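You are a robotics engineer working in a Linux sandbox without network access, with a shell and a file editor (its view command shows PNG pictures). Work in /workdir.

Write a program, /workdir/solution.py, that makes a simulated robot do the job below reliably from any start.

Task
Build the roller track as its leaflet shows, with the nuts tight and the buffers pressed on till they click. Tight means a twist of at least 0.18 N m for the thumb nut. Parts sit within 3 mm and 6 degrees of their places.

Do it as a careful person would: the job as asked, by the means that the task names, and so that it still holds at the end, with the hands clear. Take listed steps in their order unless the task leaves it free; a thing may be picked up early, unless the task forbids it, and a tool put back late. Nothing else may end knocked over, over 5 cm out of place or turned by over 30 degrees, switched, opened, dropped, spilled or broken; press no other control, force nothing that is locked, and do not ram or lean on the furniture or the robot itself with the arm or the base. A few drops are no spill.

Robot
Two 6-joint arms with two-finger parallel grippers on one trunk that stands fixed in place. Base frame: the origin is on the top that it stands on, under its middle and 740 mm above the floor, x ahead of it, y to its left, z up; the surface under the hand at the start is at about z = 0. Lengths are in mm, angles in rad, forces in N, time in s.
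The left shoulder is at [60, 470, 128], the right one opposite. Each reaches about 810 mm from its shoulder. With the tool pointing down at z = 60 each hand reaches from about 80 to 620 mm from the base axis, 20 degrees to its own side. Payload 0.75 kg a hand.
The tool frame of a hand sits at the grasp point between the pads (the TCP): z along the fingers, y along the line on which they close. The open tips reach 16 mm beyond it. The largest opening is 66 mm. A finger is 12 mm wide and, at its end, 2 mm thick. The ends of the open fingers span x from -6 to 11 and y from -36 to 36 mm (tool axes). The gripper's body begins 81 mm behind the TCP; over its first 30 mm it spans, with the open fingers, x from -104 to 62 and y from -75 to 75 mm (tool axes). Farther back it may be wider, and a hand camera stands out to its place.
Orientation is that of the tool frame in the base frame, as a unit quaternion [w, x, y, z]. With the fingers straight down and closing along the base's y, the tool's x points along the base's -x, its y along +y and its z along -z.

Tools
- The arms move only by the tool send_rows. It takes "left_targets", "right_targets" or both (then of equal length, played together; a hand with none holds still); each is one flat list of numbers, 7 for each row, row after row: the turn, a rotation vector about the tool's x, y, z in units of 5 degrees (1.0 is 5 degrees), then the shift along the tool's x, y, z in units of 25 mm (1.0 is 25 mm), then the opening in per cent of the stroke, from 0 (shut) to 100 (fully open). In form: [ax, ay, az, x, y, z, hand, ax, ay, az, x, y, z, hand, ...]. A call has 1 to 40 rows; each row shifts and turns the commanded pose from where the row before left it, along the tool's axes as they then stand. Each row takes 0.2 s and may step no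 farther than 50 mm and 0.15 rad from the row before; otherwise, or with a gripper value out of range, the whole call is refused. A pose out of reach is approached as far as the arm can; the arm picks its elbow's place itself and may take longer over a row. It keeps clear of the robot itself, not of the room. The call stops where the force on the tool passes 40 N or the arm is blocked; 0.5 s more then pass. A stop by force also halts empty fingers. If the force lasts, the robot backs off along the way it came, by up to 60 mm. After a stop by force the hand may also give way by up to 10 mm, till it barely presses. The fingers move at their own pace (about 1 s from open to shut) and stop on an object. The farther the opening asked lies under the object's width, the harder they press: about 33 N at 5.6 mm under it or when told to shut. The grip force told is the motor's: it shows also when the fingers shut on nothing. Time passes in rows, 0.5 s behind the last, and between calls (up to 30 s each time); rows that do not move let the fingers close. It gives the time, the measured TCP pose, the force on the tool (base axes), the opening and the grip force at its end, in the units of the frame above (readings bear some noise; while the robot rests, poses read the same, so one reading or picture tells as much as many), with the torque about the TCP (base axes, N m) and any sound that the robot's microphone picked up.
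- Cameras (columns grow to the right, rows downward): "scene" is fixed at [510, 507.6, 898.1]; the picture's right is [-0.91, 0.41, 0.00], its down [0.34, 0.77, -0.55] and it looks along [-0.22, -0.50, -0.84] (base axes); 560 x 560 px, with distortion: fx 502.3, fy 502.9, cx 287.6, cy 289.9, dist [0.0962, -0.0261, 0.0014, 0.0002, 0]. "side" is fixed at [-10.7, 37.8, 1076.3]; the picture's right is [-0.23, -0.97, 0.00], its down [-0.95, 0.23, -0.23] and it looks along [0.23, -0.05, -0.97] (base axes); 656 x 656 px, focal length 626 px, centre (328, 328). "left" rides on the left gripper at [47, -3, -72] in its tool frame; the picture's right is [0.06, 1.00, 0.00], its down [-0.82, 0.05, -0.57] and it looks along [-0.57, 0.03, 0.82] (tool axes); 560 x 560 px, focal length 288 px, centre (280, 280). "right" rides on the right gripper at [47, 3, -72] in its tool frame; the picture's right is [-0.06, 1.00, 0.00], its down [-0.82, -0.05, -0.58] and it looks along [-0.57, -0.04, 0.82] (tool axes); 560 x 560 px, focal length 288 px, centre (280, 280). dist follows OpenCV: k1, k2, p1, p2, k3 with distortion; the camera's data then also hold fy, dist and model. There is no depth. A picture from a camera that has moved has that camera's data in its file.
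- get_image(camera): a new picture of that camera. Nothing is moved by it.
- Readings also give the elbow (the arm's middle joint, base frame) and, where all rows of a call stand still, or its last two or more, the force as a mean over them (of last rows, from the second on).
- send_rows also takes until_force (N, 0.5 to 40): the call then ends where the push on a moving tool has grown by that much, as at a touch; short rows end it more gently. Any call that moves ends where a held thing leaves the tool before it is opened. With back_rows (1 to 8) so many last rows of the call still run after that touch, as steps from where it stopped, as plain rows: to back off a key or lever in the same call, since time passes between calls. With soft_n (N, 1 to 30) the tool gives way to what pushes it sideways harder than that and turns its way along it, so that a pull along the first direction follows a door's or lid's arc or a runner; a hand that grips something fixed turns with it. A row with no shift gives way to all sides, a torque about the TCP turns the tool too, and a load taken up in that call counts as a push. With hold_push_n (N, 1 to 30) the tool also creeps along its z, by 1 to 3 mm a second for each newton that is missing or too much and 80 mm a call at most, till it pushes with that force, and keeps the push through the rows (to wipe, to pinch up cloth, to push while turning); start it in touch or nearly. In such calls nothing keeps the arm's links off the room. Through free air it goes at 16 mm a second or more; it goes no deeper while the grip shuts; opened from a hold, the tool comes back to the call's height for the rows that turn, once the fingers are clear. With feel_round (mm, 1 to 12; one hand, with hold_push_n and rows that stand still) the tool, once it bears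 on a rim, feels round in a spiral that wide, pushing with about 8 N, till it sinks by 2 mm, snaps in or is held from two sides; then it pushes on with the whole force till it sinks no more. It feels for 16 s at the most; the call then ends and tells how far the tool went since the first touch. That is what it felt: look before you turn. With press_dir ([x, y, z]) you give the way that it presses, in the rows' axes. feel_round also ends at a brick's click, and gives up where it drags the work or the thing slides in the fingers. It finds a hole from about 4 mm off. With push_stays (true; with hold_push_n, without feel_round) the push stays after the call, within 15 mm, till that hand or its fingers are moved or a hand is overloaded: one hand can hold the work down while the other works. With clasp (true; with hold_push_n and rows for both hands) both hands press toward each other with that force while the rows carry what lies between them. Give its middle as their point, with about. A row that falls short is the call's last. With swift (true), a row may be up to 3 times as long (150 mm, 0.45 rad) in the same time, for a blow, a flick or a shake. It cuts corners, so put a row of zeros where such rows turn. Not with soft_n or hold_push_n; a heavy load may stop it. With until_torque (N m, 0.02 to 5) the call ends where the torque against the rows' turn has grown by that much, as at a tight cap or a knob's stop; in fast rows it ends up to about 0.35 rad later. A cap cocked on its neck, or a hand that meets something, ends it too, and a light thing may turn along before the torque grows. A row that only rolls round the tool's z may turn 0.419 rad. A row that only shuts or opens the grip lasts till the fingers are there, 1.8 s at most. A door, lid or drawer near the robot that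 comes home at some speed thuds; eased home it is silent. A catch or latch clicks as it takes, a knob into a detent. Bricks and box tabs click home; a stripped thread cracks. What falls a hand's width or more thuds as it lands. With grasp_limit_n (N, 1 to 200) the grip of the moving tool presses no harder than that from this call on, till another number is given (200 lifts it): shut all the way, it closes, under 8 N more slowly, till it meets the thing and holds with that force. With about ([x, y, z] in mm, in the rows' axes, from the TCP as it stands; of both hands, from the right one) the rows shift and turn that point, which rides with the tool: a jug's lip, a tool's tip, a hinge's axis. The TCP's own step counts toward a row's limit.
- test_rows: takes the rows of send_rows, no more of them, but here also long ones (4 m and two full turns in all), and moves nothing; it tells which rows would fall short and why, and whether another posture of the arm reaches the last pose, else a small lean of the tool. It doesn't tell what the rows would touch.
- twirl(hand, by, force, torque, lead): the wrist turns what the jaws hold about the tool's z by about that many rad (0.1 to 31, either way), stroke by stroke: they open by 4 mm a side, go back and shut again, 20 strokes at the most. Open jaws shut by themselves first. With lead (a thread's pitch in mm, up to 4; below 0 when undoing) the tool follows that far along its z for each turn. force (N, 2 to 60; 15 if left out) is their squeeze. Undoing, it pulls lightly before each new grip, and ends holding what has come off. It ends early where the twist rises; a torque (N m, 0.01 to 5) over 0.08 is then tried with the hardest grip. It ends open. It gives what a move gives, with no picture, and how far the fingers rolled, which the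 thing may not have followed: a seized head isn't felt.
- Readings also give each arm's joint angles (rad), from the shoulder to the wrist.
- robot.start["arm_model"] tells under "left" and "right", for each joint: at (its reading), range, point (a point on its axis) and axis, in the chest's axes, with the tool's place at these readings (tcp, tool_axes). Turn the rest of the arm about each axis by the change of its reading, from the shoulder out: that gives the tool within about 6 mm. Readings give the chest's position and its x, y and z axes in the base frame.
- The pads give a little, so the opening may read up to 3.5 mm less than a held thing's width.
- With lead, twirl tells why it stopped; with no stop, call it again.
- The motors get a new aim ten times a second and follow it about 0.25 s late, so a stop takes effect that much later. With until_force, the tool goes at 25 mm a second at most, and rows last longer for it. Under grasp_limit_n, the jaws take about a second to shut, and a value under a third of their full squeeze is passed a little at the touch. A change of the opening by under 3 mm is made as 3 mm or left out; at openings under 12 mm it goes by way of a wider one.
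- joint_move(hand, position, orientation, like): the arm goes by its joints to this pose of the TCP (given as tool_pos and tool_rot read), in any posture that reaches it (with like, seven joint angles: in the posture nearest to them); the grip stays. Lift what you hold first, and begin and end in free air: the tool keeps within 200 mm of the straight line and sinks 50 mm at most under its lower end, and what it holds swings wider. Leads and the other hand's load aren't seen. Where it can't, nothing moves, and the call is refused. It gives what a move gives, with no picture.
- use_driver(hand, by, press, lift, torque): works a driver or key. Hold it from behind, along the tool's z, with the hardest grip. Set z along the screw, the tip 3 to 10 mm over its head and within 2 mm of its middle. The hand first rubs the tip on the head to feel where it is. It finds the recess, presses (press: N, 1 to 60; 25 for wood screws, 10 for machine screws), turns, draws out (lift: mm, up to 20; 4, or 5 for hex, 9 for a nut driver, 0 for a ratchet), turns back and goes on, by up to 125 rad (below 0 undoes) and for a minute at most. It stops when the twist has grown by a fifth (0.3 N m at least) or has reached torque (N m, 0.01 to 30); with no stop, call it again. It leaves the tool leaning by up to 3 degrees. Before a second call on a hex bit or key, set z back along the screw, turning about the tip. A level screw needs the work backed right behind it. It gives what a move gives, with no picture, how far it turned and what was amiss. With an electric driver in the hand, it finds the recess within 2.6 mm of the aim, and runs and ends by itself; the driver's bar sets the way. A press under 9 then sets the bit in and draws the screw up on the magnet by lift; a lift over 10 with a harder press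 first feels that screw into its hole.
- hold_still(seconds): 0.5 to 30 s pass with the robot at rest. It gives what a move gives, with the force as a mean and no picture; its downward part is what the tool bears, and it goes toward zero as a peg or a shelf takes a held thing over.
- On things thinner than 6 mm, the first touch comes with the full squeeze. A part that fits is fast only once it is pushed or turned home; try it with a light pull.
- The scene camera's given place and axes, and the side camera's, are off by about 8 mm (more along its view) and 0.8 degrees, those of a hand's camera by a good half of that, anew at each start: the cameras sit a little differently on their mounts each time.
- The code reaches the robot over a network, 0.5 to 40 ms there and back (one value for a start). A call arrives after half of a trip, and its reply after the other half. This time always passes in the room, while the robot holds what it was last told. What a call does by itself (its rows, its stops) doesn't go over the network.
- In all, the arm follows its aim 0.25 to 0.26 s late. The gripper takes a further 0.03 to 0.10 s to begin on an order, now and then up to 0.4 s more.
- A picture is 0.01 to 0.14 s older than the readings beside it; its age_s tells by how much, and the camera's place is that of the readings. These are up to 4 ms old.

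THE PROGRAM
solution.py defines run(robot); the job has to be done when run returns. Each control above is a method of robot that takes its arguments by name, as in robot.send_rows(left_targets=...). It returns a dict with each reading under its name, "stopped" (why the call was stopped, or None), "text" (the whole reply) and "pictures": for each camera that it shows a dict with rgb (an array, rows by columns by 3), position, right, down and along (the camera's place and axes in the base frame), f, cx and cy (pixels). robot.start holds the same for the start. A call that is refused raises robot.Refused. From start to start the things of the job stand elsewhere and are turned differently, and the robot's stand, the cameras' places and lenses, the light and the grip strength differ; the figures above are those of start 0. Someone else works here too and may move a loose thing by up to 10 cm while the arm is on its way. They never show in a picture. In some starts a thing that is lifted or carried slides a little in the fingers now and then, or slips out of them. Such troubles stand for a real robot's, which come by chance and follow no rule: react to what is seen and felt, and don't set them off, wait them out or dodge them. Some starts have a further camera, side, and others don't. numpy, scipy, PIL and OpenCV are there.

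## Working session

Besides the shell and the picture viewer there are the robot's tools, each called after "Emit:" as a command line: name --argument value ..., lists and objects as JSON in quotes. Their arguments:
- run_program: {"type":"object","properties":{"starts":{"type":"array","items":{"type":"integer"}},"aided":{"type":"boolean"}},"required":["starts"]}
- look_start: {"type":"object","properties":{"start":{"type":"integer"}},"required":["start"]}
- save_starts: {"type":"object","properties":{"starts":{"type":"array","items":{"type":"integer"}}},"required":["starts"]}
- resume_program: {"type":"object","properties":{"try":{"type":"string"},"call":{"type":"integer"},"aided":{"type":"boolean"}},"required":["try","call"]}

Start 0 reads:
time: 0.0
left_tool_pos: [280.5, 77.7, 277.1]
left_tool_rot: [-0.003, -0.001, 1.0, 0.007]
left_contact_force: [0.2, -0.1, -0.2]
left_wrist_torque: [0.02, -0.02, -0.02]
left_grip_width: 66.0
left_grip_force: 0.1
left_joint angles: [1.059, 0.386, 0.0, 0.869, -0.002, 1.902, 1.059]
left_elbow: [142.0, 323.0, 384.0]
right_tool_pos: [308.9, -173.3, 253.6]
right_tool_rot: [-0.003, -0.001, 1.0, -0.004]
right_contact_force: [-0.3, 0.1, 0.6]
right_wrist_torque: [-0.03, 0.01, 0.03]
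right_grip_width: 66.0
right_grip_force: 0.0
right_joint angles: [0.873, 0.106, 0.0, 1.353, 0.0, 1.695, 0.871]
right_elbow: [119.0, -400.0, 419.9]
chest position: [-0.1, -0.1, 128.2]
chest axes: [[1.0, 0.0004, 0.0], [-0.0004, 1.0, 0.0], [0.0, 0.0, 1.0]]
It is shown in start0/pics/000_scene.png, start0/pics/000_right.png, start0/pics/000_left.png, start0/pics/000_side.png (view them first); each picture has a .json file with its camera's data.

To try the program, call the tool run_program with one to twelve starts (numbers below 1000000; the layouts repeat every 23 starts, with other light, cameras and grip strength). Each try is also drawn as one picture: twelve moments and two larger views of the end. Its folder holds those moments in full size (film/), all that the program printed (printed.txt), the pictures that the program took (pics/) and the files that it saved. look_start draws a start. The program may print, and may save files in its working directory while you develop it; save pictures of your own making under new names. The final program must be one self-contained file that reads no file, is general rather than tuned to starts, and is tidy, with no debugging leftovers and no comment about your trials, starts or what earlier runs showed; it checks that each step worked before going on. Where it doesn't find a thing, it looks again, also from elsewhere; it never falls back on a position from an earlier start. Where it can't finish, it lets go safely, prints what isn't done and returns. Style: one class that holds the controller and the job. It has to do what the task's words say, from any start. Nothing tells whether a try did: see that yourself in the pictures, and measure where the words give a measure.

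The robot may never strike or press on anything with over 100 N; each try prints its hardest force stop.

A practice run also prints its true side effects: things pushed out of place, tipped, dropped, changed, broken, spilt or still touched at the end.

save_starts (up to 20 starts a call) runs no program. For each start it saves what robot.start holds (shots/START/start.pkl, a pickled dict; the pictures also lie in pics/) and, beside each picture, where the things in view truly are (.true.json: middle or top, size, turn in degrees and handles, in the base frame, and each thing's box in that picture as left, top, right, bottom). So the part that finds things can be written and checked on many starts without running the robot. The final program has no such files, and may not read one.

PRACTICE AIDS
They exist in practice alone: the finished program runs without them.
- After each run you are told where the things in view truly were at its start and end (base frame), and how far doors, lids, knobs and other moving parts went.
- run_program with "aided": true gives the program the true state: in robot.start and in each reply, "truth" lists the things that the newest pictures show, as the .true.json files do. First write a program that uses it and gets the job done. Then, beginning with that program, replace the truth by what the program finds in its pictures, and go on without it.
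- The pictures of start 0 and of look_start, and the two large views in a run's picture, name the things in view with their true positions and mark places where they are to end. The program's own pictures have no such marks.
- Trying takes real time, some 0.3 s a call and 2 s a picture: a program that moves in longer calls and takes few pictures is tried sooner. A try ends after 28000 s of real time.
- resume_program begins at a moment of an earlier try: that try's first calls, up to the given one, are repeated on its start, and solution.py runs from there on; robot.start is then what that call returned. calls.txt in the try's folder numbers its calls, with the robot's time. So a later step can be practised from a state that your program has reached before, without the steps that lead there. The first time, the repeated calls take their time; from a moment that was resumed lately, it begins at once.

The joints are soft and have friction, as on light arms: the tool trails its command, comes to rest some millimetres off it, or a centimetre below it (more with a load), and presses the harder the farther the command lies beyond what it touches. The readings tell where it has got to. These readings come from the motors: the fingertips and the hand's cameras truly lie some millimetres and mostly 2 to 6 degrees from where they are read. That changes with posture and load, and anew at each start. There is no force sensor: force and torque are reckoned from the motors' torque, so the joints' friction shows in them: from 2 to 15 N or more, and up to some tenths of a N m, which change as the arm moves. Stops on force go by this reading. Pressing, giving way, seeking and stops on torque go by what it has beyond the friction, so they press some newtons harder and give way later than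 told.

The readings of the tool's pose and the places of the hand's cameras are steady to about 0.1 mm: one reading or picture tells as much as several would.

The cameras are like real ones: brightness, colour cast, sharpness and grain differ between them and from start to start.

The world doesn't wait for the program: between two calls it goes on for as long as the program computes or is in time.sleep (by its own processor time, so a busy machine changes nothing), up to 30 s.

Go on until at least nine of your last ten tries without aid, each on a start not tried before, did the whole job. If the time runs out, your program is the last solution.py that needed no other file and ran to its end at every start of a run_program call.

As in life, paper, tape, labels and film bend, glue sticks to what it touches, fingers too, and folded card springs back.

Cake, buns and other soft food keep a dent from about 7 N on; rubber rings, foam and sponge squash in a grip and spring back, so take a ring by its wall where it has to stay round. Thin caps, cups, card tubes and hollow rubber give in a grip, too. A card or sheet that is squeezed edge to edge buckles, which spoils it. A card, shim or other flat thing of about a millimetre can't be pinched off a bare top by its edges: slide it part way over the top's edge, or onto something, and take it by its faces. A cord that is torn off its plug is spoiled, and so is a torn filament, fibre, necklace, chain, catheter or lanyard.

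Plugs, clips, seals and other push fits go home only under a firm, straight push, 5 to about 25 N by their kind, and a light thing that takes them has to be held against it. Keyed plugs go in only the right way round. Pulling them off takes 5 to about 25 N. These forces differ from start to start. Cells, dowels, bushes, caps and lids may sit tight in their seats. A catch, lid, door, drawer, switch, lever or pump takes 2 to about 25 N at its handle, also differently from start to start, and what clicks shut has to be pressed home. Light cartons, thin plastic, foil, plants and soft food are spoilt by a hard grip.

```bash
cd /workdir; ls -laR . | head -50; cat start0/pics/*.json; nproc; free -g; python3 -c "import cv2, scipy, numpy; print(cv2.__version__, scipy.__version__, numpy.__version__)"
```

```text
.:
total 16
drwxr-xr-x  4 agent agent 4096 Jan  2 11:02 .
drwxr-xr-x 22 root  root  4096 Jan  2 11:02 ..
drwxr-xr-x  2 agent agent 4096 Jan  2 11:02 pics
drwxr-xr-x  3 agent agent 4096 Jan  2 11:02 start0

./pics:
total 8
drwxr-xr-x 2 agent agent 4096 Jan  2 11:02 .
drwxr-xr-x 4 agent agent 4096 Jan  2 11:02 ..

./start0:
total 12
drwxr-xr-x 3 agent agent 4096 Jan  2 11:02 .
drwxr-xr-x 4 agent agent 4096 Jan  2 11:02 ..
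drwxr-xr-x 2 agent agent 4096 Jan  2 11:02 pics

./start0/pics:
total 1820
drwxr-xr-x 2 agent agent   4096 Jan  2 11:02 .
drwxr-xr-x 3 agent agent   4096 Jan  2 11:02 ..
-rw-r--r-- 1 agent agent    193 Jan  1  1970 000_left.json
-rw-r--r-- 1 agent agent 399202 Jan  1  1970 000_left.png
-rw-r--r-- 1 agent agent    198 Jan  1  1970 000_right.json
-rw-r--r-- 1 agent agent 371963 Jan  1  1970 000_right.png
-rw-r--r-- 1 agent agent    272 Jan  1  1970 000_scene.json
-rw-r--r-- 1 agent agent 504181 Jan  1  1970 000_scene.png
-rw-r--r-- 1 agent agent    194 Jan  1  1970 000_side.json
-rw-r--r-- 1 agent agent 554345 Jan  1  1970 000_side.png
{"position": [232.9, 73.6, 348.7], "right": [-0.0615, 0.998, 0.0149], "down": [0.8203, 0.0419, 0.5704], "along": [0.5686, 0.0474, -0.8213], "f": 288.3, "cx": 280.0, "cy": 280.0, "age_s": 0.036}{"position": [262.7, -168.7, 325.6], "right": [0.0577, 0.9983, -0.0091], "down": [0.8209, -0.0423, 0.5696], "along": [0.5682, -0.0404, -0.8218], "f": 288.3, "cx": 280.0, "cy": 280.0, "age_s": 0.038}{"position": [510.0, 507.6, 898.1], "right": [-0.9137, 0.4065, 0.0], "down": [0.3407, 0.7657, -0.5455], "along": [-0.2217, -0.4984, -0.8381], "f": 502.3, "cx": 287.6, "cy": 289.9, "fy": 502.9, "dist": [0.0962, -0.0261, 0.0014, 0.0002, 0], "model": "radial", "age_s": 0.03}{"position": [-10.7, 37.8, 1076.3], "right": [-0.235, -0.972, 0.0], "down": [-0.9453, 0.2286, -0.2328], "along": [0.2262, -0.0547, -0.9725], "f": 626.5, "cx": 328.0, "cy": 328.0, "age_s": 0.035}2
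               total        used        free      shared  buff/cache   available
Mem:               3           0           3           0           0           3
Swap:              0           0           0
4.12.0 1.16.1 2.3.5
```

View /workdir/start0/pics/000_scene.png

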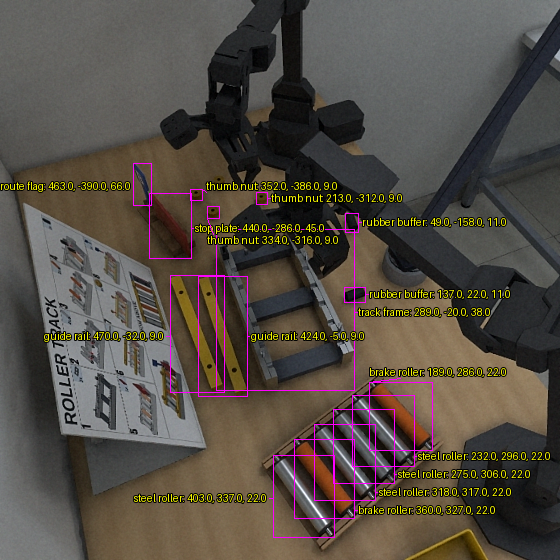

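View /workdir/start0/pics/000_side.png

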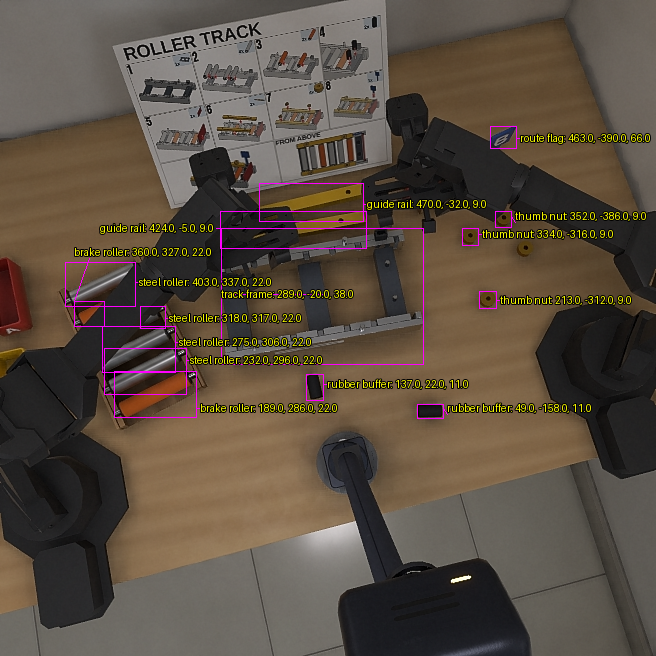

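View /workdir/start0/pics/000_left.png

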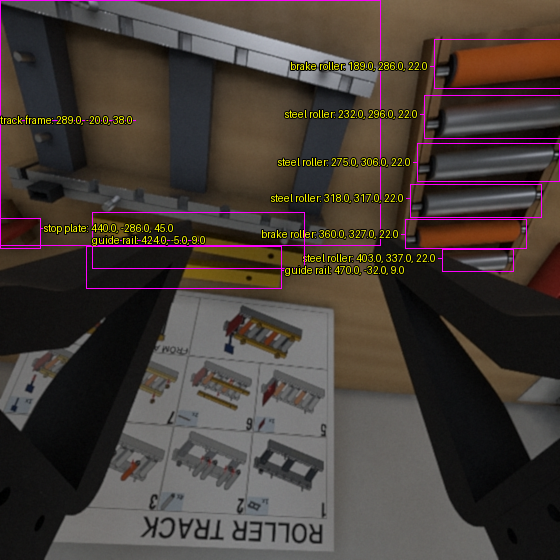

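View /workdir/start0/pics/000_right.png

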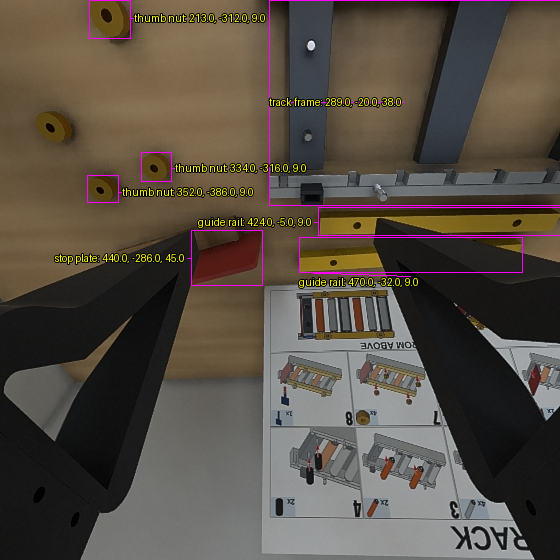

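Emit:
save_starts --starts '[0,1,2,3,4,5,6,7,8,9,10,11]'

```text
shots/0: start.pkl, pics/000_scene.true.json, pics/000_right.true.json, pics/000_left.true.json, pics/000_side.true.json
shots/1: start.pkl, pics/000_scene.true.json, pics/000_right.true.json, pics/000_left.true.json, pics/000_side.true.json
shots/2: start.pkl, pics/000_scene.true.json, pics/000_right.true.json, pics/000_left.true.json, pics/000_side.true.json
shots/3: start.pkl, pics/000_scene.true.json, pics/000_right.true.json, pics/000_left.true.json, pics/000_side.true.json
shots/4: start.pkl, pics/000_scene.true.json, pics/000_right.true.json, pics/000_left.true.json, pics/000_side.true.json
shots/5: start.pkl, pics/000_scene.true.json, pics/000_right.true.json, pics/000_left.true.json, pics/000_side.true.json
shots/6: start.pkl, pics/000_scene.true.json, pics/000_right.true.json, pics/000_left.true.json, pics/000_side.true.json
shots/7: start.pkl, pics/000_scene.true.json, pics/000_right.true.json, pics/000_left.true.json, pics/000_side.true.json
shots/8: start.pkl, pics/000_scene.true.json, pics/000_right.true.json, pics/000_left.true.json, pics/000_side.true.json
shots/9: start.pkl, pics/000_scene.true.json, pics/000_right.true.json, pics/000_left.true.json, pics/000_side.true.json
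shots/10: start.pkl, pics/000_scene.true.json, pics/000_right.true.json, pics/000_left.true.json, pics/000_side.true.json
shots/11: start.pkl, pics/000_scene.true.json, pics/000_right.true.json, pics/000_left.true.json, pics/000_side.true.json
```

Emit:
save_starts --starts '[12,13,14,15,16,17,18,19,20,21,22]'

```text
shots/12: start.pkl, pics/000_scene.true.json, pics/000_right.true.json, pics/000_left.true.json, pics/000_side.true.json
shots/13: start.pkl, pics/000_scene.true.json, pics/000_right.true.json, pics/000_left.true.json, pics/000_side.true.json
shots/14: start.pkl, pics/000_scene.true.json, pics/000_right.true.json, pics/000_left.true.json, pics/000_side.true.json
shots/15: start.pkl, pics/000_scene.true.json, pics/000_right.true.json, pics/000_left.true.json, pics/000_side.true.json
shots/16: start.pkl, pics/000_scene.true.json, pics/000_right.true.json, pics/000_left.true.json, pics/000_side.true.json
shots/17: start.pkl, pics/000_scene.true.json, pics/000_right.true.json, pics/000_left.true.json, pics/000_side.true.json
shots/18: start.pkl, pics/000_scene.true.json, pics/000_right.true.json, pics/000_left.true.json, pics/000_side.true.json
shots/19: start.pkl, pics/000_scene.true.json, pics/000_right.true.json, pics/000_left.true.json, pics/000_side.true.json
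shots/20: start.pkl, pics/000_scene.true.json, pics/000_right.true.json, pics/000_left.true.json, pics/000_side.true.json
shots/21: start.pkl, pics/000_scene.true.json, pics/000_right.true.json, pics/000_left.true.json, pics/000_side.true.json
shots/22: start.pkl, pics/000_scene.true.json, pics/000_right.true.json, pics/000_left.true.json, pics/000_side.true.json
```

```bash
cd /workdir; ls -R shots/0; cat shots/0/pics/000_scene.true.json; echo; python3 -c "
import pickle
d=pickle.load(open('shots/0/start.pkl','rb'))
for k,v in d.items():
    if k=='pictures':
        for c,p in v.items(): print(c,{a:(b if a!='rgb' else b.shape) for a,b in p.items()})
    else: print(k,':',v)
"
```

```text
shots/0:
pics
start.pkl

shots/0/pics:
000_left.json
000_left.png
000_left.true.json
000_right.json
000_right.png
000_right.true.json
000_scene.json
000_scene.png
000_scene.true.json
000_side.json
000_side.png
000_side.true.json
{"time_s": 0.0, "things": [{"name": "track frame", "centre": [289.0, -20.0, 38.0], "size": [337.0, 174.0, 76.0], "yaw": -94.0, "tilt": 0, "foot_top_z": [0.0, 76.0], "box": [216, 229, 354, 390]}, {"name": "steel roller", "centre": [232.0, 296.0, 22.0], "size": [28.0, 149.0, 28.0], "yaw": 14.0, "tilt": 11, "foot_top_z": [6.0, 38.0], "box": [352, 395, 414, 466]}, {"name": "steel roller", "centre": [318.0, 317.0, 22.0], "size": [28.0, 149.0, 28.0], "yaw": 14.0, "tilt": 11, "foot_top_z": [6.0, 38.0], "box": [314, 424, 375, 500]}, {"name": "brake roller", "centre": [189.0, 286.0, 22.0], "size": [28.0, 149.0, 28.0], "yaw": 14.0, "tilt": 11, "foot_top_z": [6.0, 38.0], "box": [369, 382, 432, 450]}, {"name": "steel roller", "centre": [403.0, 337.0, 22.0], "size": [28.0, 149.0, 28.0], "yaw": 14.0, "tilt": 11, "foot_top_z": [6.0, 38.0], "box": [273, 455, 334, 537]}, {"name":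 "steel roller", "centre": [275.0, 306.0, 22.0], "size": [28.0, 149.0, 28.0], "yaw": 14.0, "tilt": 11, "foot_top_z": [6.0, 38.0], "box": [333, 409, 394, 483]}, {"name": "brake roller", "centre": [360.0, 327.0, 22.0], "size": [28.0, 149.0, 28.0], "yaw": 14.0, "tilt": 11, "foot_top_z": [6.0, 38.0], "box": [294, 439, 354, 518]}, {"name": "guide rail", "centre": [424.0, -5.0, 9.0], "size": [272.0, 22.0, 18.0], "yaw": -93.0, "tilt": 0, "foot_top_z": [0.0, 18.0], "box": [198, 276, 247, 396]}, {"name": "guide rail", "centre": [470.0, -32.0, 9.0], "size": [272.0, 22.0, 18.0], "yaw": -90.0, "tilt": 0, "foot_top_z": [0.0, 18.0], "box": [170, 275, 224, 392]}, {"name": "stop plate", "centre": [440.0, -286.0, 45.0], "size": [150.0, 6.0, 78.0], "yaw": -77.0, "tilt": 0, "foot_top_z": [6.0, 84.0], "box": [149, 193, 191, 258]}, {"name": "route flag", "centre": [463.0, -390.0, 66.0], "size": [46.0, 5.0, 120.0], "yaw": -77.0, "tilt": 0, "foot_top_z": [6.0, 126.0], "box": [133, 163, 151, 205]}, {"name": "rubber buffer", "centre": [137.0, 22.0, 11.0], "size": [22.0, 22.0, 40.0], "yaw": -73.0, "tilt": 90, "foot_top_z": [0.0, 22.0], "box": [344, 287, 365, 302]}, {"name": "thumb nut", "centre": [213.0, -312.0, 9.0], "size": [27.0, 27.0, 18.0], "yaw": 111.0, "tilt": 0, "foot_top_z": [0.0, 18.0], "box": [256, 192, 267, 204]}, {"name": "thumb nut", "centre": [352.0, -386.0, 9.0], "size": [27.0, 27.0, 18.0], "yaw": 120.0, "tilt": 0, "foot_top_z": [0.0, 18.0], "box": [190, 189, 202, 200]}, {"name": "rubber buffer", "centre": [49.0, -158.0, 11.0], "size": [22.0, 22.0, 40.0], "yaw": 78.0, "tilt": 90, "foot_top_z": [0.0, 22.0], "box": [345, 213, 358, 232]}, {"name": "thumb nut", "centre": [334.0, -316.0, 9.0], "size": [27.0, 27.0, 18.0], "yaw": 163.0, "tilt": 0, "foot_top_z": [0.0, 18.0], "box": [207,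 206, 219, 218]}]}
stopped : None
text : time: 0.0
left_tool_pos: [280.5, 77.7, 277.1]
left_tool_rot: [-0.003, -0.001, 1.0, 0.007]
left_contact_force: [0.2, -0.1, -0.2]
left_wrist_torque: [0.02, -0.02, -0.02]
left_grip_width: 66.0
left_grip_force: 0.1
left_joint angles: [1.059, 0.386, 0.0, 0.869, -0.002, 1.902, 1.059]
left_elbow: [142.0, 323.0, 384.0]
right_tool_pos: [308.9, -173.3, 253.6]
right_tool_rot: [-0.003, -0.001, 1.0, -0.004]
right_contact_force: [-0.3, 0.1, 0.6]
right_wrist_torque: [-0.03, 0.01, 0.03]
right_grip_width: 66.0
right_grip_force: 0.0
right_joint angles: [0.873, 0.106, 0.0, 1.353, 0.0, 1.695, 0.871]
right_elbow: [119.0, -400.0, 419.9]
chest position: [-0.1, -0.1, 128.2]
chest axes: [[1.0, 0.0004, 0.0], [-0.0004, 1.0, 0.0], [0.0, 0.0, 1.0]]
time : 0.0
left_tool_pos : [280.5, 77.7, 277.1]
left_tool_rot : [-0.003, -0.001, 1.0, 0.007]
left_contact_force : [0.2, -0.1, -0.2]
left_wrist_torque : [0.02, -0.02, -0.02]
left_grip_width : 66.0
left_grip_force : 0.1
left_joint angles : [1.059, 0.386, 0.0, 0.869, -0.002, 1.902, 1.059]
left_elbow : [142.0, 323.0, 384.0]
right_tool_pos : [308.9, -173.3, 253.6]
right_tool_rot : [-0.003, -0.001, 1.0, -0.004]
right_contact_force : [-0.3, 0.1, 0.6]
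right_wrist_torque : [-0.03, 0.01, 0.03]
right_grip_width : 66.0
right_grip_force : 0.0
right_joint angles : [0.873, 0.106, 0.0, 1.353, 0.0, 1.695, 0.871]
right_elbow : [119.0, -400.0, 419.9]
chest position : [-0.1, -0.1, 128.2]
chest axes : [[1.0, 0.0004, 0.0], [-0.0004, 1.0, 0.0], [0.0, 0.0, 1.0]]
scene {'position': array([510. , 507.6, 898.1]), 'right': array([-0.9137,  0.4065,  0.    ]), 'down': array([ 0.3407,  0.7657, -0.5455]), 'along': array([-0.2217, -0.4984, -0.8381]), 'f': 502.3, 'cx': 287.6, 'cy': 289.9, 'fy': 502.9, 'dist': array([ 0.0962, -0.0261,  0.0014,  0.0002,  0.    ]), 'model': 'radial', 'age_s': 0.03, 'rgb': (560, 560, 3)}
right {'position': array([ 262.7, -168.7,  325.6]), 'right': array([ 0.0577,  0.9983, -0.0091]), 'down': array([ 0.8209, -0.0423,  0.5696]), 'along': array([ 0.5682, -0.0404, -0.8218]), 'f': 288.3, 'cx': 280.0, 'cy': 280.0, 'age_s': 0.038, 'rgb': (560, 560, 3)}
left {'position': array([232.9,  73.6, 348.7]), 'right': array([-0.0615,  0.998 ,  0.0149]), 'down': array([0.8203, 0.0419, 0.5704]), 'along': array([ 0.5686,  0.0474, -0.8213]), 'f': 288.3, 'cx': 280.0, 'cy': 280.0, 'age_s': 0.036, 'rgb': (560, 560, 3)}
side {'position': array([ -10.7,   37.8, 1076.3]), 'right': array([-0.235, -0.972,  0.   ]), 'down': array([-0.9453,  0.2286, -0.2328]), 'along': array([ 0.2262, -0.0547, -0.9725]), 'f': 626.5, 'cx': 328.0, 'cy': 328.0, 'age_s': 0.035, 'rgb': (656, 656, 3)}
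arm_model : {'left': {'at': [1.05941, 0.38589, 0.0, 0.86882, -0.00122, 1.90258, 1.05872], 'range': [[-3.05433, 3.05433], [-1.81514, 1.22173], [0.0, 0.0], [0.03491, 3.10669], [-3.05433, 3.05433], [-1.8326, 2.19911], [-3.05433, 3.05433]], 'point': [[60.0, 470.0, -48.0], [60.0, 470.0, 0.0], [60.0, 470.0, 0.0], [142.3, 323.4, 255.6], [235.3, 157.7, 317.7], [281.8, 74.8, 348.8], [281.1, 76.3, 244.1]], 'axis': [[0.0, 0.0, -1.0], [0.8721, 0.4894, 0.0], [0.0, 0.0, 0.0], [0.8721, 0.4894, 0.0], [-0.4651, 0.8288, -0.3109], [0.8719, 0.4897, 0.0011], [0.0067, -0.0142, 0.9999]], 'slides': [False, False, False, False, False, False, False], 'tcp': [280.5, 77.6, 149.1], 'tool_axes': [[-1.0, -0.0006, 0.0059], [-0.0005, 0.9999, 0.0142], [-0.0059, 0.0142, -0.9999]]}, 'right': {'at': [0.87319, 0.10716, 0.0, 1.35193, -0.00017, 1.69419, 0.87162], 'range': [[-3.05433, 3.05433], [-1.81514, 1.22173], [0.0, 0.0], [0.03491, 3.10669], [-3.05433, 3.05433], [-1.8326, 2.19911], [-3.05433, 3.05433]], 'point': [[60.0, -470.0, -48.0], [60.0, -470.0, 0.0], [60.0, -470.0, 0.0], [118.7, -400.0, 291.9], [246.3, -247.7, 314.2], [310.2, -171.6, 325.4], [309.4, -172.5, 220.6]], 'axis': [[0.0, 0.0, 1.0], [-0.7663, 0.6424, 0.0], [0.0, 0.0, 0.0], [-0.7663, 0.6424, 0.0], [0.6384, 0.7616, 0.1114], [-0.7663, 0.6424, -0.0001], [-0.0075, -0.0091, -0.9999]], 'slides': [False, False, False, False, False, False, False], 'tcp': [308.8, -173.4, 125.6], 'tool_axes': [[-1.0, -0.0007, 0.0067], [-0.0008, 1.0, -0.0091], [-0.0067, -0.0091, -0.9999]]}}
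```

```bash
cd /workdir; python3 -c "
import cv2, numpy as np
ims=[cv2.resize(cv2.imread(f'shots/{i}/pics/000_scene.png'),(480,480)) for i in range(12)]
cv2.imwrite('/tmp/a.png',np.vstack([np.hstack(ims[r*4:r*4+4]) for r in range(3)]))
ims=[cv2.resize(cv2.imread(f'shots/{i}/pics/000_scene.png'),(480,480)) for i in list(range(12,23))+[0]]
cv2.imwrite('/tmp/b.png',np.vstack([np.hstack(ims[r*4:r*4+4]) for r in range(3)]))
im=cv2.imread('shots/0/pics/000_right.png')[270:560,250:560]
cv2.imwrite('/tmp/c.png',cv2.resize(im[::-1,::-1],None,fx=4,fy=4,interpolation=cv2.INTER_CUBIC))
"
```

```text
(no output)
```

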